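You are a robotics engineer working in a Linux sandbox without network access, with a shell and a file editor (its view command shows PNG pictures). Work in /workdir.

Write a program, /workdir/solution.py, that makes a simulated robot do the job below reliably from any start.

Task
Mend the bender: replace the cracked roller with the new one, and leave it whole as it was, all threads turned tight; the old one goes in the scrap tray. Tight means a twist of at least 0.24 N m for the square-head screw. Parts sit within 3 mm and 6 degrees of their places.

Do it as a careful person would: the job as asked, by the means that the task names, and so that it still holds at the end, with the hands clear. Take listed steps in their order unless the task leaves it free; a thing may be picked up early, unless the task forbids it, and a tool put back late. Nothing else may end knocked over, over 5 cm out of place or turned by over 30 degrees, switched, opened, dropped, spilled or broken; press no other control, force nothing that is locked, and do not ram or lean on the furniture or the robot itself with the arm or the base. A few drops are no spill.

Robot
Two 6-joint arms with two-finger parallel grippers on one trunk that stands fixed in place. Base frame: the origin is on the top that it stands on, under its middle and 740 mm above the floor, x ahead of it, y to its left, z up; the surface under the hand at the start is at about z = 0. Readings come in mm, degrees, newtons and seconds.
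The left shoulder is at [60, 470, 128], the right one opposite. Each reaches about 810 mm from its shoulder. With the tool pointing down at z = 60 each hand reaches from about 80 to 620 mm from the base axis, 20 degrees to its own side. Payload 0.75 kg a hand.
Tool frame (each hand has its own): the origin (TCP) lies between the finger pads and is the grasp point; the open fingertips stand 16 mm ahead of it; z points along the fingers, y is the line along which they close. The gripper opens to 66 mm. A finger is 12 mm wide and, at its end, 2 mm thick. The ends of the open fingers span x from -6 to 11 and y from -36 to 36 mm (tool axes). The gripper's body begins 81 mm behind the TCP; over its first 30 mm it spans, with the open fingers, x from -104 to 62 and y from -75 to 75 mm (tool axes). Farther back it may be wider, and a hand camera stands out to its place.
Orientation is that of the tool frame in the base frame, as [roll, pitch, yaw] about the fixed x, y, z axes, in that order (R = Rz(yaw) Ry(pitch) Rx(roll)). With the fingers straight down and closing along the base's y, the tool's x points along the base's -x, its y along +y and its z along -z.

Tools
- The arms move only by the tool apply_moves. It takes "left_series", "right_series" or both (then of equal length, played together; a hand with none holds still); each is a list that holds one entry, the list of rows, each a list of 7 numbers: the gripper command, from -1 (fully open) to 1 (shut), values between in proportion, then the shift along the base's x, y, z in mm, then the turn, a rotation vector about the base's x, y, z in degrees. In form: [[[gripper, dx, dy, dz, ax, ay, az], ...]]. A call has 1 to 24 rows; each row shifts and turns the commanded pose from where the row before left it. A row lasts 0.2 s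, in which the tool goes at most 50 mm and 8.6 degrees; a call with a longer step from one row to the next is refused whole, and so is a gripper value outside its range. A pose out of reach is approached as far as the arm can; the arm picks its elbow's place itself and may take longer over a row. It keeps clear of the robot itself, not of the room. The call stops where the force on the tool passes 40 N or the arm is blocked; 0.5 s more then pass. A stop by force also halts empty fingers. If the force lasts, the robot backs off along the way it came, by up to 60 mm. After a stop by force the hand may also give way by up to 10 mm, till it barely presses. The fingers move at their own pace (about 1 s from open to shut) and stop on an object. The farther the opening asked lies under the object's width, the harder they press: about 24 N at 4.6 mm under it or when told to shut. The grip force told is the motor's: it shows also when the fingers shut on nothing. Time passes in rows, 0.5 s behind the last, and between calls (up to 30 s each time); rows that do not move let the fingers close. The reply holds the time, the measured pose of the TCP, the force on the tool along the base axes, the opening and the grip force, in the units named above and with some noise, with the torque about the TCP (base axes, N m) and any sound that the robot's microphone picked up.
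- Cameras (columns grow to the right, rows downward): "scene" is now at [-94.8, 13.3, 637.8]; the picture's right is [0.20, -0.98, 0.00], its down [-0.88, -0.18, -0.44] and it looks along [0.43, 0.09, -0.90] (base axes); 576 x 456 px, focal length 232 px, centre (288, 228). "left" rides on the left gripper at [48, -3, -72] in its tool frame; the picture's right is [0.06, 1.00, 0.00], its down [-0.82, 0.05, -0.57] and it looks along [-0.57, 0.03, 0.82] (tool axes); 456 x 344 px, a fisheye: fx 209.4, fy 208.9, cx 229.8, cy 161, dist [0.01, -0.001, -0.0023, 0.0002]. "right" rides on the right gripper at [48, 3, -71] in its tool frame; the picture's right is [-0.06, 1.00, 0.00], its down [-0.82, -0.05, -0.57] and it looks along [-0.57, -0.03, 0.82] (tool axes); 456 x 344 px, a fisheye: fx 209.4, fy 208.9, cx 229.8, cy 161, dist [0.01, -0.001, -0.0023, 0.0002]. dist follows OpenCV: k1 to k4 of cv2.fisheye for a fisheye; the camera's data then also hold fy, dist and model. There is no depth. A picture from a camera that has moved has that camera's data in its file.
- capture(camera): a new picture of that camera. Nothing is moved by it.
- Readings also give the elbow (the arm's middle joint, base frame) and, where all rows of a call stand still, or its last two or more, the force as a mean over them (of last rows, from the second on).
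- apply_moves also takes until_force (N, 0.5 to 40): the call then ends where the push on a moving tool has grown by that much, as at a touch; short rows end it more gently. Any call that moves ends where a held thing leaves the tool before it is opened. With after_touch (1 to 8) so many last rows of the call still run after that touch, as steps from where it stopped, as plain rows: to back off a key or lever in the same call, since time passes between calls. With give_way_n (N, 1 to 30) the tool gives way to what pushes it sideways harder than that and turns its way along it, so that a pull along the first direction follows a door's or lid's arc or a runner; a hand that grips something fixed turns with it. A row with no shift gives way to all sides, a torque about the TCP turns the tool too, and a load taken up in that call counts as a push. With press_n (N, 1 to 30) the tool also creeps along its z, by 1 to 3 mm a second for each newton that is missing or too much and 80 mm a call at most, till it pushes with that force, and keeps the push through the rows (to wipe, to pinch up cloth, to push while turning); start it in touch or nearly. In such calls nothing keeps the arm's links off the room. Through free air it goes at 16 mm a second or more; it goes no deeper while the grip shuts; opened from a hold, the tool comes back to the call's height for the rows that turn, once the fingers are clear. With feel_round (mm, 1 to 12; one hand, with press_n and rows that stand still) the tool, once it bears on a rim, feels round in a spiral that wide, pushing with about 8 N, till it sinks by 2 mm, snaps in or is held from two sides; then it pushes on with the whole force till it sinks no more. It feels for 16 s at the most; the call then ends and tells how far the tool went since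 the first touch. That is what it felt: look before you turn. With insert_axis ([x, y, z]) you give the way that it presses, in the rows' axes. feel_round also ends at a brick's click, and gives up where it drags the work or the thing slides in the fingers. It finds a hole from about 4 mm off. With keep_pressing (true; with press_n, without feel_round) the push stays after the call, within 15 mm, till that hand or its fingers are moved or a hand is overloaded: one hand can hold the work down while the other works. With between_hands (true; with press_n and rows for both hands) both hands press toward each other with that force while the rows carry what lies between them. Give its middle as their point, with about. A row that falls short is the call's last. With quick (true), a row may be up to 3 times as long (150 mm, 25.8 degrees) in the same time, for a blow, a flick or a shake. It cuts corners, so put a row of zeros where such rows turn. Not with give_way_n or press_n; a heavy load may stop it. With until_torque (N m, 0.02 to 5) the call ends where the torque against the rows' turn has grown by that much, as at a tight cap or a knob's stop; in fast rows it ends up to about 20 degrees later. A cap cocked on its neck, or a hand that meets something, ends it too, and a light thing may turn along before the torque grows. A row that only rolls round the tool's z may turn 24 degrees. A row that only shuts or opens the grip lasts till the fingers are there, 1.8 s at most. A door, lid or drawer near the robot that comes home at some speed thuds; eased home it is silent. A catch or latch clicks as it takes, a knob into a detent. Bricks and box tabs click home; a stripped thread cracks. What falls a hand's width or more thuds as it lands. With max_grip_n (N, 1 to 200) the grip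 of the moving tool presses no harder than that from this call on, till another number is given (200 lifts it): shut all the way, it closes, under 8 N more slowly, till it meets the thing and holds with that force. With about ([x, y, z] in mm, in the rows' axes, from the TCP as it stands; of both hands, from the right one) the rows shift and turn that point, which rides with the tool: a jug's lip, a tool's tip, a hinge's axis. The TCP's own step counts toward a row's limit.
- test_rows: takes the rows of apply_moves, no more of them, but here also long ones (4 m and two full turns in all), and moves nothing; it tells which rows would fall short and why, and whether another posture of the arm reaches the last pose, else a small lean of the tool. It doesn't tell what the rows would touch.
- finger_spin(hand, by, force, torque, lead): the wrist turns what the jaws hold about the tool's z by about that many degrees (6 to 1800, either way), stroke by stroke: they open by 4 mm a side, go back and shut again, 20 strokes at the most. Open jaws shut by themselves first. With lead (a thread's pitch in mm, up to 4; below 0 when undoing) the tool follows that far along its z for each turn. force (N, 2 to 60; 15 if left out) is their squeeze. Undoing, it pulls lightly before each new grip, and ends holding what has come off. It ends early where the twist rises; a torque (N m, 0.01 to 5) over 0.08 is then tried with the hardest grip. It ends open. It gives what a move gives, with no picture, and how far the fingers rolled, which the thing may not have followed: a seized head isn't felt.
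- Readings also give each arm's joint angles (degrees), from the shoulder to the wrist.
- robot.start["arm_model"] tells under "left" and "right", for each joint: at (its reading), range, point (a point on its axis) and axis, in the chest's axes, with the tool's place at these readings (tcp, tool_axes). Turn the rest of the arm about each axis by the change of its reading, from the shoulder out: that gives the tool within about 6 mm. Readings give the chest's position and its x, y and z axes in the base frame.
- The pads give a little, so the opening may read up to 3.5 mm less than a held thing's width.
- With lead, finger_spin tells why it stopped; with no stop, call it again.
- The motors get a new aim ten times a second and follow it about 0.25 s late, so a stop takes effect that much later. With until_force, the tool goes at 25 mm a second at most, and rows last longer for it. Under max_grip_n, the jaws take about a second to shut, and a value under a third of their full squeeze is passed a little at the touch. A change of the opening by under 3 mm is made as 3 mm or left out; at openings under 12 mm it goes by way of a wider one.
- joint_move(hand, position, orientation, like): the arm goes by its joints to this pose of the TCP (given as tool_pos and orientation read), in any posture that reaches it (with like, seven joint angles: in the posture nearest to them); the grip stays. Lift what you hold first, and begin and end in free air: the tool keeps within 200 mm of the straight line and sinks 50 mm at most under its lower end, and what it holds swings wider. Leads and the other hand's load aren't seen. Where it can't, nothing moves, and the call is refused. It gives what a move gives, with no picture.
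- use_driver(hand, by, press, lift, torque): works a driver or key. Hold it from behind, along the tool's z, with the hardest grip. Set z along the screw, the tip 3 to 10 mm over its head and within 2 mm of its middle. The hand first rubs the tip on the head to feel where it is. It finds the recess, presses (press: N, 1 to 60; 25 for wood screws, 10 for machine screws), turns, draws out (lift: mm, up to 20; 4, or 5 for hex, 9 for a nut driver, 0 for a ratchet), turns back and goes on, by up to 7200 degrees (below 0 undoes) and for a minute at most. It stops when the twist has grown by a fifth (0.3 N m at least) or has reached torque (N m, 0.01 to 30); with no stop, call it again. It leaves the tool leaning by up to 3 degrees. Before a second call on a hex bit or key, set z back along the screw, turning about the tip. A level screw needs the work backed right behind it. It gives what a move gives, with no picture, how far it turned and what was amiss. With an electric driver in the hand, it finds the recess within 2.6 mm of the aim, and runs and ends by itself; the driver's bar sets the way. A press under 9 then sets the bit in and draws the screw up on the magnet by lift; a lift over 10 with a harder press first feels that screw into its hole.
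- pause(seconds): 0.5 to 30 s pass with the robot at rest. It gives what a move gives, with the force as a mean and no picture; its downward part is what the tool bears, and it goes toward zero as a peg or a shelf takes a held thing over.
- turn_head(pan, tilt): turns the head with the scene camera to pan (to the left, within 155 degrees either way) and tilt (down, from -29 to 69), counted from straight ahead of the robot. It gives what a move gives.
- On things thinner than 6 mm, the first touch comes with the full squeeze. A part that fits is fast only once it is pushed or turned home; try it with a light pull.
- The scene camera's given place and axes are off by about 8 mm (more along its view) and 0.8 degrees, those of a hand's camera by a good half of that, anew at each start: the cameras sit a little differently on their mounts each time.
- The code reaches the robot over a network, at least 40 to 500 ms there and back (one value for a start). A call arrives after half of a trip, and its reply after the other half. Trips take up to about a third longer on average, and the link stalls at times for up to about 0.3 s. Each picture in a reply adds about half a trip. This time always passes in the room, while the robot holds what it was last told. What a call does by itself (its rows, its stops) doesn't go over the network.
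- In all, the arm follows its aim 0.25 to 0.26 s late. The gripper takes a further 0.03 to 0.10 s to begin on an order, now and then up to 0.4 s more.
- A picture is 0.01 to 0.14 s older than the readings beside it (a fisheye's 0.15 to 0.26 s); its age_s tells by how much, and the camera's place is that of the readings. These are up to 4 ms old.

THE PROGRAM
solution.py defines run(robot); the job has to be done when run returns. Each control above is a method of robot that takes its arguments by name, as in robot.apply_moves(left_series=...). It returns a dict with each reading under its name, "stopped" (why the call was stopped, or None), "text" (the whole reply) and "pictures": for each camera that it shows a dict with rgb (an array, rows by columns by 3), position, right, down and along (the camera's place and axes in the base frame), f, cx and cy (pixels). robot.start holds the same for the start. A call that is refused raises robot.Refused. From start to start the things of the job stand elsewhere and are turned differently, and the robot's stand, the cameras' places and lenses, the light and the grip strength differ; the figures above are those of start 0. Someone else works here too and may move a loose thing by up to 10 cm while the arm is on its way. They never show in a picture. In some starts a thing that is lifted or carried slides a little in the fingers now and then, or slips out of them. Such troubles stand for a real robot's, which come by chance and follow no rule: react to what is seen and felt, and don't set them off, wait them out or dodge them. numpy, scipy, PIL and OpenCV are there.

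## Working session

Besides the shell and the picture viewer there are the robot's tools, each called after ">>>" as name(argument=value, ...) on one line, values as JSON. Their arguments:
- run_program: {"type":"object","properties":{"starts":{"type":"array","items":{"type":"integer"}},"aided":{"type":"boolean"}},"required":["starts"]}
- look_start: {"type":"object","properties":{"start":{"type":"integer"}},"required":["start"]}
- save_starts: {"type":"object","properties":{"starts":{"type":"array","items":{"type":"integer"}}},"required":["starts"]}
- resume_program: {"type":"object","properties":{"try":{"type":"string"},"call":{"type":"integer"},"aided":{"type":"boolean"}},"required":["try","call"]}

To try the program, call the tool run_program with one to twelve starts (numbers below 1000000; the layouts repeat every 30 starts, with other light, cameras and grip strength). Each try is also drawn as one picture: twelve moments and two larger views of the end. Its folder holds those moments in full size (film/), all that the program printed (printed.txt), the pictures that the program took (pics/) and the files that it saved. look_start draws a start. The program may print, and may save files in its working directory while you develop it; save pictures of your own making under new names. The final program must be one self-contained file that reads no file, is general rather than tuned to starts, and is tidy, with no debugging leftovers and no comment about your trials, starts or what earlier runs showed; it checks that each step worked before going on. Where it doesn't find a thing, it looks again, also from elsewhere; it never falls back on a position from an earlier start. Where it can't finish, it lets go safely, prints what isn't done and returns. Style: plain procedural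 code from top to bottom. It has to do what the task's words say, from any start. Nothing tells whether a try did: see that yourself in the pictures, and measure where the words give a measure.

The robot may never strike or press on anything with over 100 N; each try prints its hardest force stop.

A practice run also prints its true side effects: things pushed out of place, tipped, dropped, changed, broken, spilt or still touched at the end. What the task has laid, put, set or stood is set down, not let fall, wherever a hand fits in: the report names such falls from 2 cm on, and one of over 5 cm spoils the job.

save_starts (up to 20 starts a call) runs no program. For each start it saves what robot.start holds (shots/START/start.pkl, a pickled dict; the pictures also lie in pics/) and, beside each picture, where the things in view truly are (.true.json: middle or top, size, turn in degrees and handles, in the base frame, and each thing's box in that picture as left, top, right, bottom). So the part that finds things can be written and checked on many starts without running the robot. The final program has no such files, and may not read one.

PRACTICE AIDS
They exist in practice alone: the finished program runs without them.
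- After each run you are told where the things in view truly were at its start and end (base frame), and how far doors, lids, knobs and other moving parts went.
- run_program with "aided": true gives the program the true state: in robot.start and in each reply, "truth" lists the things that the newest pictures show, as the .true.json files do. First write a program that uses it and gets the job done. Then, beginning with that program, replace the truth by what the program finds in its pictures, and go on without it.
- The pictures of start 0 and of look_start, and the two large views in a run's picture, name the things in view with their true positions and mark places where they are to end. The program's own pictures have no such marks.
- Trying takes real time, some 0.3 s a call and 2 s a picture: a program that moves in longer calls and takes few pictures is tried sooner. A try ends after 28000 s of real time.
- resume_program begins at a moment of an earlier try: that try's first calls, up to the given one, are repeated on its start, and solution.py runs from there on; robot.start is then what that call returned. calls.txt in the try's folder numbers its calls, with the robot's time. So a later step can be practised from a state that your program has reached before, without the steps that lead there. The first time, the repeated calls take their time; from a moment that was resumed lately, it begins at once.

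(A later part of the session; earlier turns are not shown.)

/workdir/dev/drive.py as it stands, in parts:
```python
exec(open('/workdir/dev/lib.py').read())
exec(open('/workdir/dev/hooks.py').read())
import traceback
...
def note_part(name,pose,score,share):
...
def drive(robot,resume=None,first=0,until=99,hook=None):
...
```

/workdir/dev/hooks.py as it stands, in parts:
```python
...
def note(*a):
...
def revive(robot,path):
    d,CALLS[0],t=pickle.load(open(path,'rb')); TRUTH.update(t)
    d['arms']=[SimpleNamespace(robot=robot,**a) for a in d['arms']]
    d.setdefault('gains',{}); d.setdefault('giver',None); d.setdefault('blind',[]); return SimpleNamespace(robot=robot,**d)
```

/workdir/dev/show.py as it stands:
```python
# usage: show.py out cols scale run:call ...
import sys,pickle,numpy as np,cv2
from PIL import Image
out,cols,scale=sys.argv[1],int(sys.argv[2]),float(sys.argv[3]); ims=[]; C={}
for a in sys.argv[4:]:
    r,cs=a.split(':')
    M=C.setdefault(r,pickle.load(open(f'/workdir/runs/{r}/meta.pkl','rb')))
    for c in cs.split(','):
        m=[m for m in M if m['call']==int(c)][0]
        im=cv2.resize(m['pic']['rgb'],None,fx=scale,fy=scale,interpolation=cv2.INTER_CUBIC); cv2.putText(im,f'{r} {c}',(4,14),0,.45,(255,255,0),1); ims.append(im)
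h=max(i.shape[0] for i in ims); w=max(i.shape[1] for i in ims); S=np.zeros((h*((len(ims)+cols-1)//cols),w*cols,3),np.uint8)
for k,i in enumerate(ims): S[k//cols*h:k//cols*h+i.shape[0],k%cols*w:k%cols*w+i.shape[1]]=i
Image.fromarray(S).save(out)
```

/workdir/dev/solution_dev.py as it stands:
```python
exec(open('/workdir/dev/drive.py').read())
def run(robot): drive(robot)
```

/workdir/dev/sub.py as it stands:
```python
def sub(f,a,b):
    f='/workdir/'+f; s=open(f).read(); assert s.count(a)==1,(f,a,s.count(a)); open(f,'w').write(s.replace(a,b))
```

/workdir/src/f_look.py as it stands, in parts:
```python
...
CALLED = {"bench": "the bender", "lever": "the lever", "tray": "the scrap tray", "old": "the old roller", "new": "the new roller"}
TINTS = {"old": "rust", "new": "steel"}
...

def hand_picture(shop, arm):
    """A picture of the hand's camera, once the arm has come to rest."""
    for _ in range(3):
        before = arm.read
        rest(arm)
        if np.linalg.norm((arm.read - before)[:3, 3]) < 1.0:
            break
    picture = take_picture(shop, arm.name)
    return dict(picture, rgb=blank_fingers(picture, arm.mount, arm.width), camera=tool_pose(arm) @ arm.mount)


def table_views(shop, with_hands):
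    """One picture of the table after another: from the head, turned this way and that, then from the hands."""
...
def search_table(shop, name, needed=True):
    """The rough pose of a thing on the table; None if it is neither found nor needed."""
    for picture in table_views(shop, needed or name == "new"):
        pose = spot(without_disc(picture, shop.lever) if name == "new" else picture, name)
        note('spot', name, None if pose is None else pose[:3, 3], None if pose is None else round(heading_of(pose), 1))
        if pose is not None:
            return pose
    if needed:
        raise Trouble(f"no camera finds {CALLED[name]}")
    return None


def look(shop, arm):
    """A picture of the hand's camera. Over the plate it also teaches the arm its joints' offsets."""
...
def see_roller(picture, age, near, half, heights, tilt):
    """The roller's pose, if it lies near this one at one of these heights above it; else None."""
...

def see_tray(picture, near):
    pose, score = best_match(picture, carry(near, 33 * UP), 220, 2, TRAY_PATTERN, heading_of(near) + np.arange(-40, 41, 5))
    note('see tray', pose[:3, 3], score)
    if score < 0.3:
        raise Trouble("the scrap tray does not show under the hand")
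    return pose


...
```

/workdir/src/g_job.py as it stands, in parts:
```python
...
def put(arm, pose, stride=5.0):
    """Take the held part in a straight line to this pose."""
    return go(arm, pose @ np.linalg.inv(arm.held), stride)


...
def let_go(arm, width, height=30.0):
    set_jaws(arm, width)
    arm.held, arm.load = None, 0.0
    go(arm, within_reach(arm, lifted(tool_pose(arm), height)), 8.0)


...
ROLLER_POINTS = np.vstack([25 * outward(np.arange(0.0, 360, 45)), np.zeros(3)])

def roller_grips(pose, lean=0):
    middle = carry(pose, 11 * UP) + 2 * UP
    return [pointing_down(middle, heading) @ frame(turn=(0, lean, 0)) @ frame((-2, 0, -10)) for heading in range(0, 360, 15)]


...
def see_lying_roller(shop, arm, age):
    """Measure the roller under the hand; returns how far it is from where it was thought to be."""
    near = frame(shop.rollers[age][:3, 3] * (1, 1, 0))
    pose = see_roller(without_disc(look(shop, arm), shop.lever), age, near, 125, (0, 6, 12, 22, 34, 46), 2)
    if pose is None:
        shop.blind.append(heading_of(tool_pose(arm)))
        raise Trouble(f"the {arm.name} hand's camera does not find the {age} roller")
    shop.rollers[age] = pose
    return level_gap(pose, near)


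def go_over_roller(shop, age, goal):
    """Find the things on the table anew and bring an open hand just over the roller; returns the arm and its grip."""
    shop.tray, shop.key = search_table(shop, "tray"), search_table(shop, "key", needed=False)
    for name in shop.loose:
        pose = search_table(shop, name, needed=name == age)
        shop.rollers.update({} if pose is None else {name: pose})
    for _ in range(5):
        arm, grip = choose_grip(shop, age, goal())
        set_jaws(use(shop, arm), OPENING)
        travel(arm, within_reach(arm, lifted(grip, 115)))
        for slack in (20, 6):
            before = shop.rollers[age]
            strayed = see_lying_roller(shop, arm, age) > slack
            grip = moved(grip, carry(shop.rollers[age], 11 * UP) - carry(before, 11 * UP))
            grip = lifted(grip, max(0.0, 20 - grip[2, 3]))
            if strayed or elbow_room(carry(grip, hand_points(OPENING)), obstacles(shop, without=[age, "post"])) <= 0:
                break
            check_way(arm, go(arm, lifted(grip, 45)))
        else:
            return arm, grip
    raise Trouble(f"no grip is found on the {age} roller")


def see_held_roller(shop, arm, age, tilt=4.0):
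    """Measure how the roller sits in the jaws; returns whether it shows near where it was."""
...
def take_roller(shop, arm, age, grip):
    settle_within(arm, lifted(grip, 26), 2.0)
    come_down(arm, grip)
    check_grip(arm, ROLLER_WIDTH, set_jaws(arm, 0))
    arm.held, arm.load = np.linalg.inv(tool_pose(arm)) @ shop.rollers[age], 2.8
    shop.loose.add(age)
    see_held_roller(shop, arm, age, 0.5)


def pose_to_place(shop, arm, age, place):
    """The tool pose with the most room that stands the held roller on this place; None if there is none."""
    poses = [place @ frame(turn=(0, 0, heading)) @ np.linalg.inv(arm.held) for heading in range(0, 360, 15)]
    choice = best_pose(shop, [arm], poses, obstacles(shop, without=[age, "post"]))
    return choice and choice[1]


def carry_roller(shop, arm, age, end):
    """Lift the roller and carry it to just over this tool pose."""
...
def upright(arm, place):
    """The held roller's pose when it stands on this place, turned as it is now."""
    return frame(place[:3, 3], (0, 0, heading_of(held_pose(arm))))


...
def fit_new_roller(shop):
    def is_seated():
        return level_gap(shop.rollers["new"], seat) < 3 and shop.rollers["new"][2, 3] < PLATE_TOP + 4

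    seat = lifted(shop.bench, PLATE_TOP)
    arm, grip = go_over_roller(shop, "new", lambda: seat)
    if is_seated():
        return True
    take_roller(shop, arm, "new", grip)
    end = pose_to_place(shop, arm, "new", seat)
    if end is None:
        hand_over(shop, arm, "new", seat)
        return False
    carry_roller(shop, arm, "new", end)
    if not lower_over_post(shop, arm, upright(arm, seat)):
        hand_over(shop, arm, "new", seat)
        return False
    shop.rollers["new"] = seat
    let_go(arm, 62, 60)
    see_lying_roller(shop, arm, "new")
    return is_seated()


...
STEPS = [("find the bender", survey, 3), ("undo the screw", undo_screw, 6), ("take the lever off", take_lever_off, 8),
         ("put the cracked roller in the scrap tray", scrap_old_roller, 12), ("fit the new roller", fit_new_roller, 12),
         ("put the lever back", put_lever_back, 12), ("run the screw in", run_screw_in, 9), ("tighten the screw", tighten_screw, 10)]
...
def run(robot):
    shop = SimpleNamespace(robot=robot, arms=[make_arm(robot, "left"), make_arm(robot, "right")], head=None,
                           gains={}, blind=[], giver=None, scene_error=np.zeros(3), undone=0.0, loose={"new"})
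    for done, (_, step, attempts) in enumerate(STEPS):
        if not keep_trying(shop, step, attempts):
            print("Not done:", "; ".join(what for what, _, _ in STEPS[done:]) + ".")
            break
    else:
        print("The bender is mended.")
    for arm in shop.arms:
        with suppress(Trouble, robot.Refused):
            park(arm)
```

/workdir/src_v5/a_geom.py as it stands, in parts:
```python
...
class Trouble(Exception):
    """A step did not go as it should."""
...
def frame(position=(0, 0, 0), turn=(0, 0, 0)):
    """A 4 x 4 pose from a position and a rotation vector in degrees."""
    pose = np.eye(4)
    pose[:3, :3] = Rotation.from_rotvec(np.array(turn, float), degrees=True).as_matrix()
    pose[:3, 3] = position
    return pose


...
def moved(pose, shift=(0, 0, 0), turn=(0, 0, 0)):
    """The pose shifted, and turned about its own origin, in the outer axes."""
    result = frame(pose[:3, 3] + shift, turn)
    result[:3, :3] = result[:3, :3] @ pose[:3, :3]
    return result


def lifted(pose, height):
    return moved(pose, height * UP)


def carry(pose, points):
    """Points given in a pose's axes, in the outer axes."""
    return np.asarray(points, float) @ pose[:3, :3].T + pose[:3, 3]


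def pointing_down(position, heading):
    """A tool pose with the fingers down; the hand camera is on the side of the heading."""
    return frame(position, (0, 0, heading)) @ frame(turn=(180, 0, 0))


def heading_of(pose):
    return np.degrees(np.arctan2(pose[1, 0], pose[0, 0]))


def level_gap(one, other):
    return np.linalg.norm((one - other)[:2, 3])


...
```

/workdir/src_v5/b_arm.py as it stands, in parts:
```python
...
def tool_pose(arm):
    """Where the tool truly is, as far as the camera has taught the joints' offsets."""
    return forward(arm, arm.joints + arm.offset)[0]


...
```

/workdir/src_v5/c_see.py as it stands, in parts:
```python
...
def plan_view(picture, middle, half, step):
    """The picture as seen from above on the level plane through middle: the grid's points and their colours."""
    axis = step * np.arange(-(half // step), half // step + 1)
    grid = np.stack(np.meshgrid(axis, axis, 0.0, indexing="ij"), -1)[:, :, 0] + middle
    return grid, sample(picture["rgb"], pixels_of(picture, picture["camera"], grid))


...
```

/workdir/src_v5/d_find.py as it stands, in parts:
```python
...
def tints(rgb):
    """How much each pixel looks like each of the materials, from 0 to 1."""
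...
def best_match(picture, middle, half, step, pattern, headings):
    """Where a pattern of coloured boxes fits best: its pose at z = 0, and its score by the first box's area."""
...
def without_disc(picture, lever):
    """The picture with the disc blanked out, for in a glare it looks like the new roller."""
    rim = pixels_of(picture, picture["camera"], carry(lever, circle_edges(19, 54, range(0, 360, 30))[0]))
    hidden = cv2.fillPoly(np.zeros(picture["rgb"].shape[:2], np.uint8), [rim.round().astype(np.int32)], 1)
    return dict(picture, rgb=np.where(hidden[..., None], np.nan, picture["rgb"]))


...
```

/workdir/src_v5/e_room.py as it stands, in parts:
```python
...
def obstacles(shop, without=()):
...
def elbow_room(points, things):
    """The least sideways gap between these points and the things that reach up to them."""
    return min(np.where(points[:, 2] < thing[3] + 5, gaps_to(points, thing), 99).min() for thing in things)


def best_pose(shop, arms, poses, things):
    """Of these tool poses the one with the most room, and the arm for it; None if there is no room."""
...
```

View /tmp/a.png

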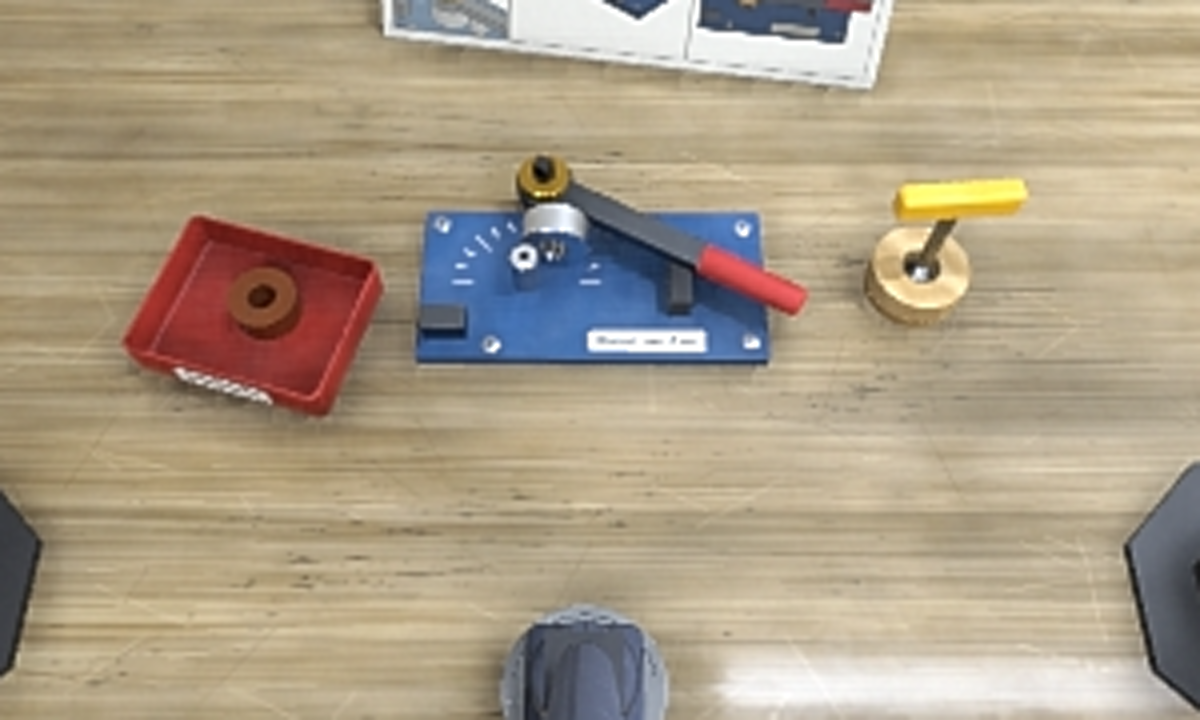

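```bash
cd /workdir; cp -r src src_v6
python3 - <<'E'
exec(open('dev/sub.py').read())
# finding
sub('src/f_look.py','''def hand_picture(shop, arm):''','''def spot_new_steel(picture, before):
    """The place where steel has turned up since an earlier picture; None if there is none."""
    (grid, now), (_, then) = (plan_view(view, (220, 0, 40), 420, 3) for view in (picture, before))
    gain = cv2.blur(tints(now)["steel"] - tints(then)["steel"], (11, 11))
    note('gain', gain.max(), grid.reshape(-1, 3)[gain.argmax()])
    return frame(grid.reshape(-1, 3)[gain.argmax()] * (1, 1, 0)) if gain.max() > 0.25 else None


def hand_picture(shop, arm):''')
sub('src/f_look.py','''    if needed:
        raise Trouble(f"no camera finds {CALLED[name]}")
    return None
''','''    if name == "new" and shop.backdrop:         # on its rim it shows no ring
        pose = spot_new_steel(next(table_views(shop, False)), shop.backdrop)
    if needed and pose is None:
        raise Trouble(f"no camera finds {CALLED[name]}")
    return pose
''')
sub('src/f_look.py','''def see_tray(picture, near):''','''def see_roller_on_rim(picture, age, near):
    """The roller's pose, if it stands on its rim near this place on the table or the plate; else None."""
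    pattern = [(TINTS[age], (-11, 11, -23, 23), 1.6), (TINTS[age], (-23, 23, -35, 35), -0.6)]
    pose, score = best_match(picture, carry(near, 33 * UP), 70, 1, pattern, range(0, 180, 5))
    pose = lifted(pose, near[2, 3] + 25) @ frame((-11, 0, 0), (0, 90, 0))
    note_part(age, pose, score, heading_of(pose @ frame(turn=(0, -90, 0))))
    return pose if score > 0.55 else None


def see_tray(picture, near):''')
# handling
sub('src/g_job.py','''def roller_grips(pose, lean=0):
    middle = carry(pose, 11 * UP) + 2 * UP
    return [pointing_down(middle, heading) @ frame(turn=(0, lean, 0)) @ frame((-2, 0, -10)) for heading in range(0, 360, 15)]
''','''def middle_of(roller):
    return carry(roller, 11 * UP)


def on_rim(roller):
    return roller[2, 2] < 0.5


def clears_faces(grip, roller):
    """Whether jaws in this pose would shut across the roller's round side."""
    return abs(grip[:3, 1] @ roller[:3, 2]) < 0.2


def roller_grips(pose, lean=0):
    middle = middle_of(pose) + (-2 if on_rim(pose) else 2) * UP
    grips = [pointing_down(middle, heading) @ frame(turn=(0, lean, 0)) @ frame((-2, 0, -10)) for heading in range(0, 360, 15)]
    return [grip for grip in grips if clears_faces(grip, pose)]
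''')
sub('src/g_job.py','''    near = frame(shop.rollers[age][:3, 3] * (1, 1, 0))
    pose = see_roller(without_disc(look(shop, arm), shop.lever), age, near, 125, (0, 6, 12, 22, 34, 46), 2)
    if pose is None:
''','''    picture, near = without_disc(look(shop, arm), shop.lever), frame(middle_of(shop.rollers[age]) * (1, 1, 0))
    pose = see_roller(picture, age, near, 125, (0, 6, 12, 22, 34, 46), 2)
    if pose is None:
        x, y, _ = carry(np.linalg.inv(shop.bench), near[:3, 3])
        pose = see_roller_on_rim(picture, age, lifted(near, PLATE_TOP * (PLATE[0] < x < PLATE[1] and PLATE[2] < y < PLATE[3])))
    if pose is None:
''')
sub('src/g_job.py','''    return level_gap(pose, near)
''','''    return level_gap(frame(middle_of(pose)), near)
''')
sub('src/g_job.py','''            strayed = see_lying_roller(shop, arm, age) > slack
            grip = moved(grip, carry(shop.rollers[age], 11 * UP) - carry(before, 11 * UP))
''','''            strayed = see_lying_roller(shop, arm, age) > slack or not clears_faces(grip, shop.rollers[age])
            grip = moved(grip, middle_of(shop.rollers[age]) - middle_of(before))
''')
sub('src/g_job.py','''    shop.loose.add(age)
    see_held_roller(shop, arm, age, 0.5)
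''','''    shop.loose.add(age)
    if on_rim(shop.rollers[age]):       # it is to be set down leaning by 45 degrees, from where it settles on its face
        arm.held = frame(middle_of(arm.held), (0, -135, 0)) @ frame((0, 0, -25))
    else:
        see_held_roller(shop, arm, age, 0.5)
''')
sub('src/g_job.py','''    seat = lifted(shop.bench, PLATE_TOP)
    arm, grip = go_over_roller(shop, "new", lambda: seat)
''','''    seat = lifted(shop.bench, PLATE_TOP)
    shop.backdrop = shop.backdrop or next(table_views(shop, False))
    arm, grip = go_over_roller(shop, "new", lambda: seat)
''')
sub('src/g_job.py','''    end = pose_to_place(shop, arm, "new", seat)
    if end is None:
''','''    end = pose_to_place(shop, arm, "new", seat)
    if end is None or on_rim(shop.rollers["new"]):
''')
sub('src/g_job.py','''blind=[], giver=None, scene_error''','''blind=[], giver=None, backdrop=None, scene_error''')
sub('dev/drive.py','giver=None,','giver=None, backdrop=None,')
sub('dev/hooks.py',"d.setdefault('giver',None);","d.setdefault('giver',None); d.setdefault('backdrop',None);")
E
cat >> dev/drive.py <<'E'
def stand_up(robot,age,where=None):
    """fault injection: the first time, stand the roller on its rim at a random place"""
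    rng=np.random.default_rng(int(abs(robot.start['pictures']['scene']['rgb'].astype(float).sum())))
    k=3 if age=='old' else 4; what,step,n=STEPS[k]; done=[]
    def faulty(shop):
        global roller_grips
        if done: return step(shop)
        done.append(1)
        if age=='new': shop.backdrop=next(table_views(shop,False))
        plain=roller_grips
        roller_grips=lambda pose,lean=0: plain(pose,32)
        try: arm,grip=go_over_roller(shop,age,lambda: shop.rollers[age])
        finally: roller_grips=plain
        take_roller(shop,arm,age,grip)
        note('lean x up',tool_pose(arm)[2,0])
        mid=middle_of(arm.held); u=arm.held[:3,2]; a=np.degrees(np.arctan2(u[0],u[2]))
        keep=arm.held; things=obstacles(shop,without=[age])
        fake=frame(mid,(0,a+(82 if tool_pose(arm)[2,0]>0 else -82),0))@frame((0,0,-27))
        for _ in range(400):
            on=(where or rng.choice(['table','plate']))=='plate'
            place=shop.bench@frame((rng.uniform(-45,45),rng.uniform(-90,60),12)) if on else frame((rng.uniform(90,420),rng.uniform(-300,300),0))
            ts=[t for t in things if t[3]>12] if on else things
            if elbow_room(carry(place,ROLLER_POINTS),ts)<4: continue
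            poses=[place@frame(turn=(0,0,rng.uniform(0,360)))@np.linalg.inv(fake) for _ in range(3)]
            c=best_pose(shop,[arm],poses,things)
            if c: break
        note('STAND',place[:3,3],on)
        arm.held=fake
        global see_held_roller
        sh=see_held_roller; see_held_roller=lambda *a: False
        try:
            carry_roller(shop,arm,age,c[1]); place=upright(arm,place)
            put(arm,lifted(place,8)); put(arm,lifted(place,-4),3.0); let_go(arm,66,60)
        finally: see_held_roller=sh
        raise Trouble('injected')
    STEPS[k]=(what,faulty,n)
E
cat > solution.py <<'E'
exec(open('/workdir/dev/drive.py').read())
def run(robot):
    stand_up(robot,'new')
    drive(robot,until=5)
E
python3 - <<'E'
exec(open('/workdir/dev/lib.py').read())
print(roller_grips(frame(),32)[0][:3,0], len(roller_grips(frame(turn=(0,90,0)))), len(roller_grips(frame(turn=(0,20,0)))))
E
```

```text
[0.85 0.   0.53] 2 10
```

>>> run_program(starts=[261,262,263,264,265,266], aided=true)

```text
start 261: the program ran to its end; ended at 695 s after 474 calls; force stops 0; side effects: none; picture: runs/052_start261/film.png
truly, at the start (base frame, mm): new roller middle [286.0, -247.0, 11.0], turned 102.0 degrees; bending lever middle [305.0, -50.0, 32.0], turned -90.0 degrees; cover disc middle [305.0, 45.0, 51.0], turned -90.0 degrees; square-head screw middle [305.0, 45.0, 55.0], turned -90.0 degrees; cracked roller middle [305.0, 45.0, 23.0], turned -90.0 degrees; bender scrap top [254.0, 267.0, 4.0], turned -128.0 degrees; box key middle [403.0, -253.0, 63.0], turned -115.0 degrees; key stand middle [403.0, -253.0, 14.0], turned -115.0 degrees; scrap tray middle [254.0, 267.0, 18.0], turned -128.0 degrees; leaflet middle [567.0, 72.0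, 133.0], turned -103.0 degrees
truly, at the end (base frame, mm): new roller middle [207.0, 34.0, 11.0], turned -12.0 degrees; bending lever middle [327.0, -54.0, 32.0], turned -118.0 degrees; cover disc middle [373.0, 30.0, 49.0], turned -118.0 degrees; square-head screw middle [373.0, 30.0, 53.0], turned -28.0 degrees; cracked roller middle [261.0, 265.0, 15.0], turned -110.0 degrees; bender scrap top [254.0, 267.0, 4.0], turned -128.0 degrees; box key middle [403.0, -253.0, 63.0], turned -115.0 degrees; scrap tray middle [254.0, 267.0, 18.0], turned -128.0 degrees; key stand middle [403.0, -253.0, 14.0], turned -115.0 degrees
Setback: injected.
Setback: the left fingers stand on something.
Setback: the left fingers stand on something.
Setback: the left jaws stand at 0.0 mm instead of 49.8 mm.
Setback: the left fingers stand on something.
Setback: the left fingers stand on something.
Setback: the left fingers stand on something.
Setback: the left fingers stand on something.
Setback: the left fingers stand on something.
Setback: the left fingers stand on something.
Setback: the left fingers stand on something.
NOT DONE fit the new roller

start 262: the program ran to its end; ended at 511 s after 307 calls; force stops 0; side effects: none; picture: runs/052_start262/film.png
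truly, at the start (base frame, mm): new roller middle [315.0, -331.0, 11.0], turned 42.0 degrees; bending lever middle [255.0, 0.0, 32.0], turned -90.0 degrees; cover disc middle [255.0, 95.0, 51.0], turned -90.0 degrees; square-head screw middle [255.0, 95.0, 55.0], turned -90.0 degrees; cracked roller middle [255.0, 95.0, 23.0], turned -90.0 degrees; bender scrap top [233.0, 330.0, 4.0], turned -98.0 degrees; box key middle [240.0, -205.0, 63.0], turned -76.0 degrees; leaflet middle [543.0, 109.0, 133.0], turned -78.0 degrees; scrap tray middle [233.0, 330.0, 18.0], turned -98.0 degrees; key stand middle [240.0, -205.0, 14.0], turned -76.0 degrees
truly, at the end (base frame, mm): new roller middle [255.0, 95.0, 23.0], turned -115.0 degrees; bending lever middle [276.0, -2.0, 32.0], turned -119.0 degrees; cover disc middle [322.0, 81.0, 49.0], turned -119.0 degrees; square-head screw middle [322.0, 82.0, 53.0], turned -28.0 degrees; cracked roller middle [240.0, 332.0, 15.0], turned -100.0 degrees; bender scrap top [233.0, 330.0, 4.0], turned -98.0 degrees; scrap tray middle [233.0, 330.0, 18.0], turned -98.0 degrees; box key middle [240.0, -205.0, 63.0], turned -76.0 degrees; key stand middle [240.0, -205.0, 14.0], turned -76.0 degrees; leaflet middle [543.0, 109.0, 133.0], turned -78.0 degrees
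Setback: injected.

start 263: the program ran to its end; ended at 470 s after 316 calls; force stops 0; side effects: none; picture: runs/052_start263/film.png
truly, at the start (base frame, mm): new roller middle [159.0, -275.0, 11.0], turned 111.0 degrees; bending lever middle [255.0, 0.0, 32.0], turned -90.0 degrees; cover disc middle [255.0, 95.0, 51.0], turned -90.0 degrees; square-head screw middle [255.0, 95.0, 55.0], turned -90.0 degrees; cracked roller middle [255.0, 95.0, 23.0], turned -90.0 degrees; bender scrap top [278.0, 319.0, 4.0], turned -112.0 degrees; box key middle [331.0, -208.0, 63.0], turned -77.0 degrees; key stand middle [331.0, -208.0, 14.0], turned -77.0 degrees; scrap tray middle [278.0, 319.0, 18.0], turned -112.0 degrees; leaflet middle [539.0, 83.0, 133.0], turned -99.0 degrees
truly, at the end (base frame, mm): new roller middle [255.0, 95.0, 23.0], turned 87.0 degrees; bending lever middle [277.0, -2.0, 32.0], turned -118.0 degrees; cover disc middle [323.0, 81.0, 49.0], turned -118.0 degrees; square-head screw middle [323.0, 81.0, 53.0], turned -28.0 degrees; cracked roller middle [286.0, 316.0, 15.0], turned -104.0 degrees; bender scrap top [278.0, 319.0, 4.0], turned -112.0 degrees; scrap tray middle [278.0, 319.0, 18.0], turned -112.0 degrees; box key middle [331.0, -208.0, 63.0], turned -77.0 degrees; key stand middle [331.0, -208.0, 14.0], turned -77.0 degrees
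Setback: injected.

start 264: the program ran to its end; ended at 651 s after 432 calls; force stops 0; side effects: none; picture: runs/052_start264/film.png
truly, at the start (base frame, mm): new roller middle [191.0, -215.0, 11.0], turned 3.0 degrees; bending lever middle [305.0, -50.0, 32.0], turned -90.0 degrees; cover disc middle [305.0, 45.0, 51.0], turned -90.0 degrees; square-head screw middle [305.0, 45.0, 55.0], turned -90.0 degrees; cracked roller middle [305.0, 45.0, 23.0], turned -90.0 degrees; bender scrap top [213.0, 297.0, 4.0], turned -128.0 degrees; box key middle [361.0, -311.0, 63.0], turned -89.0 degrees; scrap tray middle [213.0, 297.0, 18.0], turned -128.0 degrees; key stand middle [361.0, -311.0, 14.0], turned -89.0 degrees; leaflet middle [659.0, -4.0, 133.0], turned -87.0 degrees
truly, at the end (base frame, mm): new roller middle [262.0, 46.0, 23.0], turned 1.0 degrees; bending lever middle [329.0, -50.0, 32.0], turned -119.0 degrees; cover disc middle [377.0, 34.0, 49.0], turned -111.0 degrees; square-head screw middle [376.0, 34.0, 53.0], turned -44.0 degrees; cracked roller middle [220.0, 302.0, 15.0], turned -100.0 degrees; bender scrap top [213.0, 297.0, 4.0], turned -128.0 degrees; box key middle [361.0, -311.0, 63.0], turned -89.0 degrees; scrap tray middle [213.0, 297.0, 18.0], turned -128.0 degrees; key stand middle [361.0, -311.0, 14.0], turned -89.0 degrees
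Setback: injected.
Setback: the left jaws stand at 0.0 mm instead of 49.8 mm.
Setback: the left fingers stand on something.
Setback: the left fingers stand on something.
Setback: the left fingers stand on something.
Setback: the left fingers stand on something.
Setback: the left fingers stand on something.
Setback: the left fingers stand on something.
Setback: the left fingers stand on something.
Setback: the left fingers stand on something.
Setback: the left fingers stand on something.
NOT DONE fit the new roller

start 265: the program ran to its end; ended at 790 s after 490 calls; force stops 0; side effects: none; picture: runs/052_start265/film.png
truly, at the start (base frame, mm): new roller middle [177.0, -175.0, 11.0], turned 18.0 degrees; bending lever middle [305.0, 0.0, 32.0], turned -90.0 degrees; cover disc middle [305.0, 95.0, 51.0], turned -90.0 degrees; square-head screw middle [305.0, 95.0, 55.0], turned -90.0 degrees; cracked roller middle [305.0, 95.0, 23.0], turned -90.0 degrees; bender scrap top [305.0, 287.0, 4.0], turned -98.0 degrees; box key middle [385.0, -221.0, 63.0], turned -61.0 degrees; leaflet middle [536.0, 140.0, 133.0], turned -100.0 degrees; scrap tray middle [305.0, 287.0, 18.0], turned -98.0 degrees; key stand middle [385.0, -221.0, 14.0], turned -61.0 degrees
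truly, at the end (base frame, mm): new roller middle [189.0, 30.0, 11.0], turned 160.0 degrees; bending lever middle [328.0, -1.0, 32.0], turned -118.0 degrees; cover disc middle [374.0, 83.0, 49.0], turned -118.0 degrees; square-head screw middle [373.0, 83.0, 53.0], turned -28.0 degrees; cracked roller middle [307.0, 276.0, 15.0], turned -100.0 degrees; bender scrap top [305.0, 287.0, 4.0], turned -98.0 degrees; scrap tray middle [305.0, 287.0, 18.0], turned -98.0 degrees; box key middle [385.0, -221.0, 63.0], turned -61.0 degrees; key stand middle [385.0, -221.0, 14.0], turned -61.0 degrees; leaflet middle [536.0, 140.0, 133.0], turned -100.0 degrees
Setback: injected.
Setback: the left hand's camera does not find the new roller.
Setback: the left fingers stand on something.
Setback: the left fingers stand on something.
Setback: the left fingers stand on something.
Setback: the left fingers stand on something.
Setback: the left fingers stand on something.
Setback: the left fingers stand on something.
Setback: the left fingers stand on something.
Setback: the left fingers stand on something.
Setback: the left fingers stand on something.
NOT DONE fit the new roller

start 266: the program ran to its end; ended at 1345 s after 914 calls; force stops 0; side effects: none; picture: runs/052_start266/film.png
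truly, at the start (base frame, mm): new roller middle [126.0, -69.0, 11.0], turned -8.0 degrees; bending lever middle [255.0, -100.0, 32.0], turned -90.0 degrees; cover disc middle [255.0, -5.0, 51.0], turned -90.0 degrees; square-head screw middle [255.0, -5.0, 55.0], turned -90.0 degrees; cracked roller middle [255.0, -5.0, 23.0], turned -90.0 degrees; bender scrap top [317.0, 256.0, 4.0], turned -60.0 degrees; scrap tray middle [317.0, 256.0, 18.0], turned -60.0 degrees; box key middle [419.0, -251.0, 63.0], turned -112.0 degrees; key stand middle [419.0, -251.0, 14.0], turned -112.0 degrees; leaflet middle [598.0, -128.0, 133.0], turned -95.0 degrees
truly, at the end (base frame, mm): new roller middle [153.0, 82.0, 25.0], turned 54.0 degrees; bending lever middle [276.0, -103.0, 32.0], turned -119.0 degrees; cover disc middle [323.0, -19.0, 49.0], turned -118.0 degrees; square-head screw middle [323.0, -19.0, 53.0], turned -28.0 degrees; cracked roller middle [328.0, 268.0, 15.0], turned 149.0 degrees; bender scrap top [317.0, 256.0, 4.0], turned -60.0 degrees; scrap tray middle [317.0, 256.0, 18.0], turned -60.0 degrees; box key middle [419.0, -251.0, 63.0], turned -112.0 degrees; key stand middle [419.0, -251.0, 14.0], turned -112.0 degrees
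Setback: injected.
Setback: no grip is found on the new roller.
Setback: no grip is found on the new roller.
Setback: no grip is found on the new roller.
Setback: no grip is found on the new roller.
Setback: no grip is found on the new roller.
Setback: no grip is found on the new roller.
Setback: no grip is found on the new roller.
Setback: no grip is found on the new roller.
Setback: no grip is found on the new roller.
Setback: no grip is found on the new roller.
Setback: no grip is found on the new roller.
NOT DONE fit the new roller
```

```bash
cd /workdir; for d in runs/052_*; do echo == $d; sed -n '/STAND/,$p' $d/log.txt | grep -v "spot \(tray\|key\|old\|new None\)\|hover\|look n\|slide\|seat\|mouth" | cut -c1-135 | sed 's/ z\[[^]]*\]//' | head -16; done
```

```text
== runs/052_start261
#157 236s STAND [163.8 184.5   0. ] False
#164 253s TROUBLE injected ['faulty:130']
#207 319s gain 0.6308066 [157. 177.  40.]
#213 327s  see new [-151.2  142.    -0. ] 0.14 0.13 err [ -0.3   9.9 -14. ] tilt 0.6/90
#213 327s  see new [-152.5  122.4   25. ] 0.64 85.00 err [-0.4  1.4  0. ] tilt 90.0/90
#217 331s  see new [-248.6   31.7   48.4] 0.18 0.43 err [ -98.5 -101.5   34.3] tilt 8.1/90
#217 331s  see new [-148.8  120.6   25. ] 0.68 80.00 err [ 4.3 -0.6  0. ] tilt 90.0/90
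#223 342s TEXT left hand out of reach, approached as far as the arm can: row 11 (row 11: the arm can't take that pose from this posture
#225 344s  see new [-116.1   -9.2   36. ] 0.25 0.38 err [  3.3 -11.9   1.9] tilt 7.8/44
#226 345s TEXT left hand out of reach, approached as far as the arm can: row 4 (row 4: the arm can't take that pose from this posture; 
#227 348s down [189.4  61.9   7.2] [left [185.8  66.4  42.1] h102 F[-2.  3.  2.] M0.07 w48.0]
#234 356s spot new [188.  78.   0.] 0.0
#240 364s  see new [-121.6   35.9   -2. ] 0.93 0.77 err [ 1.3  3.1 -2. ] tilt 1.1/0
#243 367s  see new [-121.7   36.    -2. ] 0.85 0.72 err [ 1.3  3.4 -2. ] tilt 2.1/0
#251 383s TROUBLE the left fingers stand on something ['faulty:102', 'fit_new_roller:580', 'take_roller:462', 'come_down:32']
#259 391s spot new [190.  72.   0.] 0.0
== runs/052_start262
#155 262s STAND [ 389.3 -106.8    0. ] False
#161 276s TROUBLE injected ['faulty:130']
#204 350s gain 0.53140956 [ 394. -108.   40.]
#210 360s  see new [  43.4 -121.    35.3] 0.32 0.23 err [-93.5  79.8  21.3] tilt 1.1/90
#210 360s  see new [ 143.9 -194.9   25. ] 0.61 175.00 err [-4.1  7.1  0. ] tilt 90.0/90
#215 367s  see new [  37.5 -117.6   31.3] 0.27 0.26 err [-99.3  83.2  17.3] tilt 1.4/90
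#215 367s  see new [ 144.9 -195.    25. ] 0.64 175.00 err [-3.1  7.   0. ] tilt 90.0/90
#218 370s  see new [  39.9 -117.2   34.3] 0.25 0.28 err [-98.   83.6  20.3] tilt 4.7/90
#218 370s  see new [ 141.  -193.7   25. ] 0.63 175.00 err [-7.   8.3  0. ] tilt 90.0/90
#227 387s  see new [124.6 -63.1  25.2] 0.18 0.08 err [ 2.5 40.2 -2.8] tilt 7.0/44
#229 390s down [372.2   1.9   4.9] [right [371.7  -2.5  37.7] h-90 F[-0.  0.  4.] M0.12 w48.6]
#236 399s spot new [378. -18.   0.] 0.0
#242 412s  see new [ 126.3 -105.2   -2. ] 0.80 0.88 err [ 1.2  5.6 -2. ] tilt 1.0/0
#246 417s  see new [ 125.4 -107.3    1.9] 0.69 0.89 err [-0.   3.9  1.8] tilt 2.6/0
#252 426s  see new [ 124.9 -106.9    2.6] 0.48 0.86 err [-1.6  3.2  2.6] tilt 2.6/0
#257 432s  see new [115.7 -95.   20.1] 0.51 0.84 err [-1.1  4.   2.1] tilt 0.7/3
== runs/052_start263
#159 242s STAND [ 246.6 -177.3    0. ] False
#165 255s TROUBLE injected ['faulty:130']
#209 322s gain 0.5816848 [ 253. -183.   40.]
#213 331s  see new [  -4.5 -278.6    5.9] 0.12 0.12 err [ 2.5  4.5 -8.1] tilt 0.4/90
#213 331s  see new [  -2.9 -279.1   25. ] 0.65 130.00 err [-2.9 12.3  0. ] tilt 90.0/90
#218 336s  see new [   0.1 -274.    -5.7] 0.11 0.16 err [  7.1   9.1 -19.7] tilt 0.7/90
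#218 336s  see new [  -0.8 -280.    25. ] 0.69 130.00 err [-0.9 11.4  0. ] tilt 90.0/90
#222 340s  see new [  -9.9 -278.7    7.8] 0.12 0.18 err [-2.9  4.5 -6.2] tilt 0.9/90
#222 340s  see new [  -3.4 -277.    25. ] 0.64 130.00 err [-3.5 14.5  0. ] tilt 90.0/90
#230 355s  see new [103.3 -96.6  29.3] 0.19 0.10 err [-11.6  17.9  -4.7] tilt 2.6/45
#232 358s down [371.9  -1.1   3. ] [right [370.4  -5.   35.6] h-89 F[-1. -2.  2.] M0.13 w49.1]
#240 366s spot new [374. -32.   0.] 0.0
#244 376s  see new [ 116.3 -132.1   -1.7] 0.79 0.90 err [-2.1  1.9 -1.8] tilt 2.1/0
#247 379s  see new [ 115.3 -131.9    0.6] 0.67 0.79 err [-3.2  2.4  0.6] tilt 2.9/0
#253 387s  see new [ 116.6 -129.4    1.9] 0.49 0.80 err [-3.9  1.8  0.9] tilt 2.6/0
#258 392s  see new [ 111.3 -102.9   20. ] 0.50 0.85 err [-5.5  1.7 -1. ] tilt 2.3/2
== runs/052_start264
#156 249s STAND [324.  201.9   0. ] False
#163 266s TROUBLE injected ['faulty:130']
#204 335s gain 0.6743091 [319. 204.  40.]
#210 341s  see new [ 12.7 164.   -4.7] 0.14 0.17 err [  2.7   9.1 -18.7] tilt 0.3/90
#210 341s  see new [  8.7 144.6  25. ] 0.74 75.00 err [1.8 0.2 0. ] tilt 90.0/90
#215 348s  see new [  1.7 111.4  -4. ] 0.15 0.19 err [ -8.4 -43.7 -18. ] tilt 0.9/90
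#215 348s  see new [ 12.2 141.8  25. ] 0.58 80.00 err [ 4.3 -2.4  0. ] tilt 90.0/90
#219 352s  see new [  6.3 140.5  22.9] 0.19 0.14 err [ -3.7 -14.3   8.9] tilt 0.9/90
#219 352s  see new [ 10.7 139.1  25. ] 0.59 80.00 err [ 2.8 -5.1  0. ] tilt 90.0/90
#228 368s  see new [-114.2  -29.8   28.5] 0.24 0.10 err [-4.7 -3.6 -3.5] tilt 2.6/46
#230 371s down [191.2  15.9   6.3] [left [189.2  20.4  38.1] h104 F[-1.  1.  8.] M-0.03 w47.9]
#232 374s TEXT left hand out of reach, approached as far as the arm can: row 5 (row 5: the arm can't take that pose from this posture; 
#237 379s spot new [196.  20.   0.] 0.0
#243 388s  see new [-112.5  -25.9    0.1] 0.90 0.78 err [1.6 1.7 0.1] tilt 2.8/0
#247 392s  see new [-113.5  -25.3    0.6] 0.81 0.82 err [0.4 2.2 0.5] tilt 3.0/0
#254 403s  see new [-113.9  -25.3    1.7] 0.63 0.79 err [-0.   3.1  1.6] tilt 2.3/0
== runs/052_start265
#150 246s STAND [202.6 -33.4   0. ] False
#156 261s TROUBLE injected ['faulty:130']
#200 337s gain 0.7277293 [211. -21.  40.]
#206 345s  see new [-84.5 -97.8  28.1] 0.18 0.20 err [16.7 16.2 14.1] tilt 1.1/90
#206 345s  see new [ -96.4 -120.5   25. ] 0.71 120.00 err [-0.7  3.2  0. ] tilt 90.0/90
#211 352s  see new [ -94.5 -108.3    1.8] 0.17 0.19 err [  6.5   5.7 -12.2] tilt 0.2/90
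#211 352s  see new [-129.1 -159.6   25. ] 0.53 15.00 err [-17.4 -43.    0. ] tilt 90.0/90
#211 352s TROUBLE the left hand's camera does not find the new roller ['faulty:102', 'fit_new_roller:577', 'go_over_roller:440', 'see_l
#251 421s gain 0.72255105 [211. -21.  40.]
#256 428s  see new [ -72.8 -104.     1.3] 0.19 0.20 err [ 28.4  10.3 -12.7] tilt 1.6/90
#256 428s  see new [ -96.4 -120.5   25. ] 0.71 120.00 err [-0.7  3.2  0. ] tilt 90.0/90
#262 440s  see new [ -38.2 -113.1   14. ] 0.15 0.14 err [62.9  0.9  0. ] tilt 0.3/90
#262 440s  see new [ -99.7 -115.4   25. ] 0.79 115.00 err [-3.1  8.7  0. ] tilt 90.0/90
#266 445s  see new [ -24.  -105.3   54.7] 0.16 0.14 err [76.6  8.7 40.7] tilt 2.2/90
#266 445s  see new [-101.4 -114.    25. ] 0.78 115.00 err [-4.8 10.1  0. ] tilt 90.0/90
#275 464s  see new [-108.4 -103.3   31.6] 0.20 0.15 err [  5.1 -12.1  -1.4] tilt 2.8/133
== runs/052_start266
#164 244s STAND [148.5  87.7   0. ] False
#170 258s TROUBLE injected ['faulty:130']
#215 326s gain 0.81191623 [145.  84.  40.]
#219 331s  see new [-206.6   38.6   35.8] 0.26 0.24 err [-104.9  -48.1   21.8] tilt 2.3/90
#219 331s  see new [-24.6  69.6  25. ] 0.61 175.00 err [ 66.5 -16.1   0. ] tilt 90.0/90
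#225 338s  see new [-55.3  53.4   0.4] 0.12 0.18 err [ 46.9 -33.5 -13.6] tilt 0.9/90
#225 338s  see new [-112.3   90.3   37. ] 0.64 50.00 err [-3.  11.5 12. ] tilt 90.0/90
#231 348s  see new [-45.8  62.    1.8] 0.12 0.12 err [ 56.1 -25.  -12.2] tilt 0.7/90
#231 348s  see new [-86.   85.4  25. ] 0.74 145.00 err [7.2 5.  0. ] tilt 90.0/90
#236 357s  see new [-202.9   45.8   46. ] 0.20 0.32 err [-101.   -41.2   32. ] tilt 0.3/90
#236 357s  see new [-92.1  77.4  25. ] 0.62 150.00 err [ 0.6 -3.8  0. ] tilt 90.0/90
#241 362s  see new [-212.7   29.2   32.5] 0.16 0.30 err [-110.8  -57.9   18.5] tilt 0.3/90
#241 362s  see new [-89.4  84.2  25. ] 0.67 145.00 err [3.8 3.8 0. ] tilt 90.0/90
#244 365s  see new [-85.8  72.9 -16.7] 0.17 0.21 err [ 16.7 -14.3 -30.7] tilt 2.6/90
#244 365s  see new [-40.5  51.1  25. ] 0.58 55.00 err [ 68.1 -27.1   0. ] tilt 90.0/90
#244 365s TROUBLE no grip is found on the new roller ['faulty:102', 'fit_new_roller:577', 'go_over_roller:448']
```

```bash
cd /workdir; grep "TEXT" runs/052_start261/log.txt | cut -c1-260 | head -5; sed -n '/#227/,$p' runs/052_start261/log.txt | grep -v "spot \(tray\|key\|old\|new None\)" | cut -c1-150 | head -14; grep "^#2[3-9][0-9]" runs/052_start261/settle.txt | head -12; python3 dev/show.py /tmp/a.png 4 0.9 052_start261:213,225,240,243 052_start266:219,225,231,241
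```

```text
#223 342s TEXT left hand out of reach, approached as far as the arm can: row 11 (row 11: the arm can't take that pose from this posture; short by 16.0 mm and 4.0 degrees)
#226 345s TEXT left hand out of reach, approached as far as the arm can: row 4 (row 4: the arm can't take that pose from this posture; short by 3.0 mm and 1.0 degrees)
#227 348s down [189.4  61.9   7.2] [left [185.8  66.4  42.1] z[ 11.2 -36. ] h102 F[-2.  3.  2.] M0.07 w48.0]
#234 356s spot new [188.  78.   0.] 0.0
#240 364s  see new [-121.6   35.9   -2. ] 0.93 0.77 err [ 1.3  3.1 -2. ] tilt 1.1/0
#243 367s  see new [-121.7   36.    -2. ] 0.85 0.72 err [ 1.3  3.4 -2. ] tilt 2.1/0
#251 383s TROUBLE the left fingers stand on something ['faulty:102', 'fit_new_roller:580', 'take_roller:462', 'come_down:32']
#259 391s spot new [190.  72.   0.] 0.0
#264 397s  see new [-120.    28.7   -0.8] 0.92 0.70 err [ 0.9  2.9 -0.8] tilt 1.1/0
#268 401s  see new [-119.6   29.4   -1.3] 0.82 0.70 err [ 1.1  3.7 -1.3] tilt 2.1/0
#276 418s TROUBLE the left fingers stand on something ['faulty:102', 'fit_new_roller:580', 'take_roller:462', 'come_down:32']
#283 424s spot new [190.  66.   0.] 0.0
#288 430s  see new [-119.2   23.7   -1.9] 0.94 0.72 err [ 1.8  3.  -1.9] tilt 1.4/0
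#291 434s  see new [-119.6   24.4   -1.7] 0.82 0.76 err [ 1.1  3.7 -1.7] tilt 2.1/0
#300 452s TROUBLE the left jaws stand at 0.0 mm instead of 49.8 mm ['faulty:102', 'fit_new_roller:580', 'take_roller:463', 'check_grip:16']
#307 459s spot new [206.  74.   0.] 0.0
#245 left e [-1.25 -1.16  1.06  1.51  4.46 -4.04] sense [ 1  1  1  1 -1  1] sag [-0.52 -0.64  0.42  0.6   0.8  -0.8 ] xyz [-2.8 20.5  4.1] h 150 z 47 0.0
#246 left e [-0.58 -0.48  0.42  0.79  4.11 -2.85] sense [ 1  1  1  1 -1  1] sag [-0.8  -0.8   0.62  0.8   0.8  -0.8 ] xyz [-3.6 15.8  2.1] h 150 z 47 0.0
#247 left e [-0.41 -0.29  0.21  0.81  4.21 -3.29] sense [ 1  1  1  1 -1  1] sag [-0.8  -0.8   0.73  0.8   0.8  -0.8 ] xyz [-4.6 14.8  1.7] h 150 z 47 0.0
#248 left e [-0.14 -0.66  0.46  0.59  3.86 -2.82] sense [ 1  1  1  1 -1  1] sag [-0.8 -0.8  0.8  0.8  0.8 -0.8] xyz [-5.6 14.3  3. ] h 150 z 47 0.0
#249 left e [-0.33 -0.34  0.12  0.73  4.04 -2.86] sense [ 1  1  1  1 -1  1] sag [-0.8 -0.8  0.8  0.8  0.8 -0.8] xyz [-4.5 13.6  2.3] h 150 z 47 0.0
#250 left e [-0.15 -0.33  0.15  0.58  3.98 -2.73] sense [ 1  1  1  1 -1  1] sag [-0.8 -0.8  0.8  0.8  0.8 -0.8] xyz [-5.2 13.4  2.1] h 150 z 47 0.0
#270 left e [-0.33 -0.62  0.14  0.8   4.1  -3.06] sense [ 1  1  1  1 -1  1] sag [-0.8 -0.8  0.8  0.8  0.8 -0.8] xyz [-4.7 13.5  4.3] h 150 z 48 0.0
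#271 left e [-0.47 -0.74  0.29  0.64  4.19 -2.94] sense [ 1  1  1  1 -1  1] sag [-0.8 -0.8  0.8  0.8  0.8 -0.8] xyz [-3.6 15.   4.4] h 150 z 48 0.0
#272 left e [-0.26 -0.5   0.06  0.48  4.32 -2.78] sense [ 1  1  1  1 -1  1] sag [-0.8 -0.8  0.8  0.8  0.8 -0.8] xyz [-4.3 14.   3.9] h 150 z 48 0.0
#273 left e [-0.31 -0.43  0.16  0.87  4.11 -2.99] sense [ 1  1  1  1 -1  1] sag [-0.8 -0.8  0.8  0.8  0.8 -0.8] xyz [-5.1 13.8  2.9] h 150 z 48 0.0
#274 left e [-0.37 -0.56  0.34  0.63  4.1  -2.86] sense [ 1  1  1  1 -1  1] sag [-0.8 -0.8  0.8  0.8  0.8 -0.8] xyz [-4.3 15.   2.9] h 150 z 48 0.0
#275 left e [-0.28 -0.52  0.15  0.79  4.14 -3.02] sense [ 1  1  1  1 -1  1] sag [-0.8 -0.8  0.8  0.8  0.8 -0.8] xyz [-5.1 13.7  3.6] h 150 z 48 0.0
```

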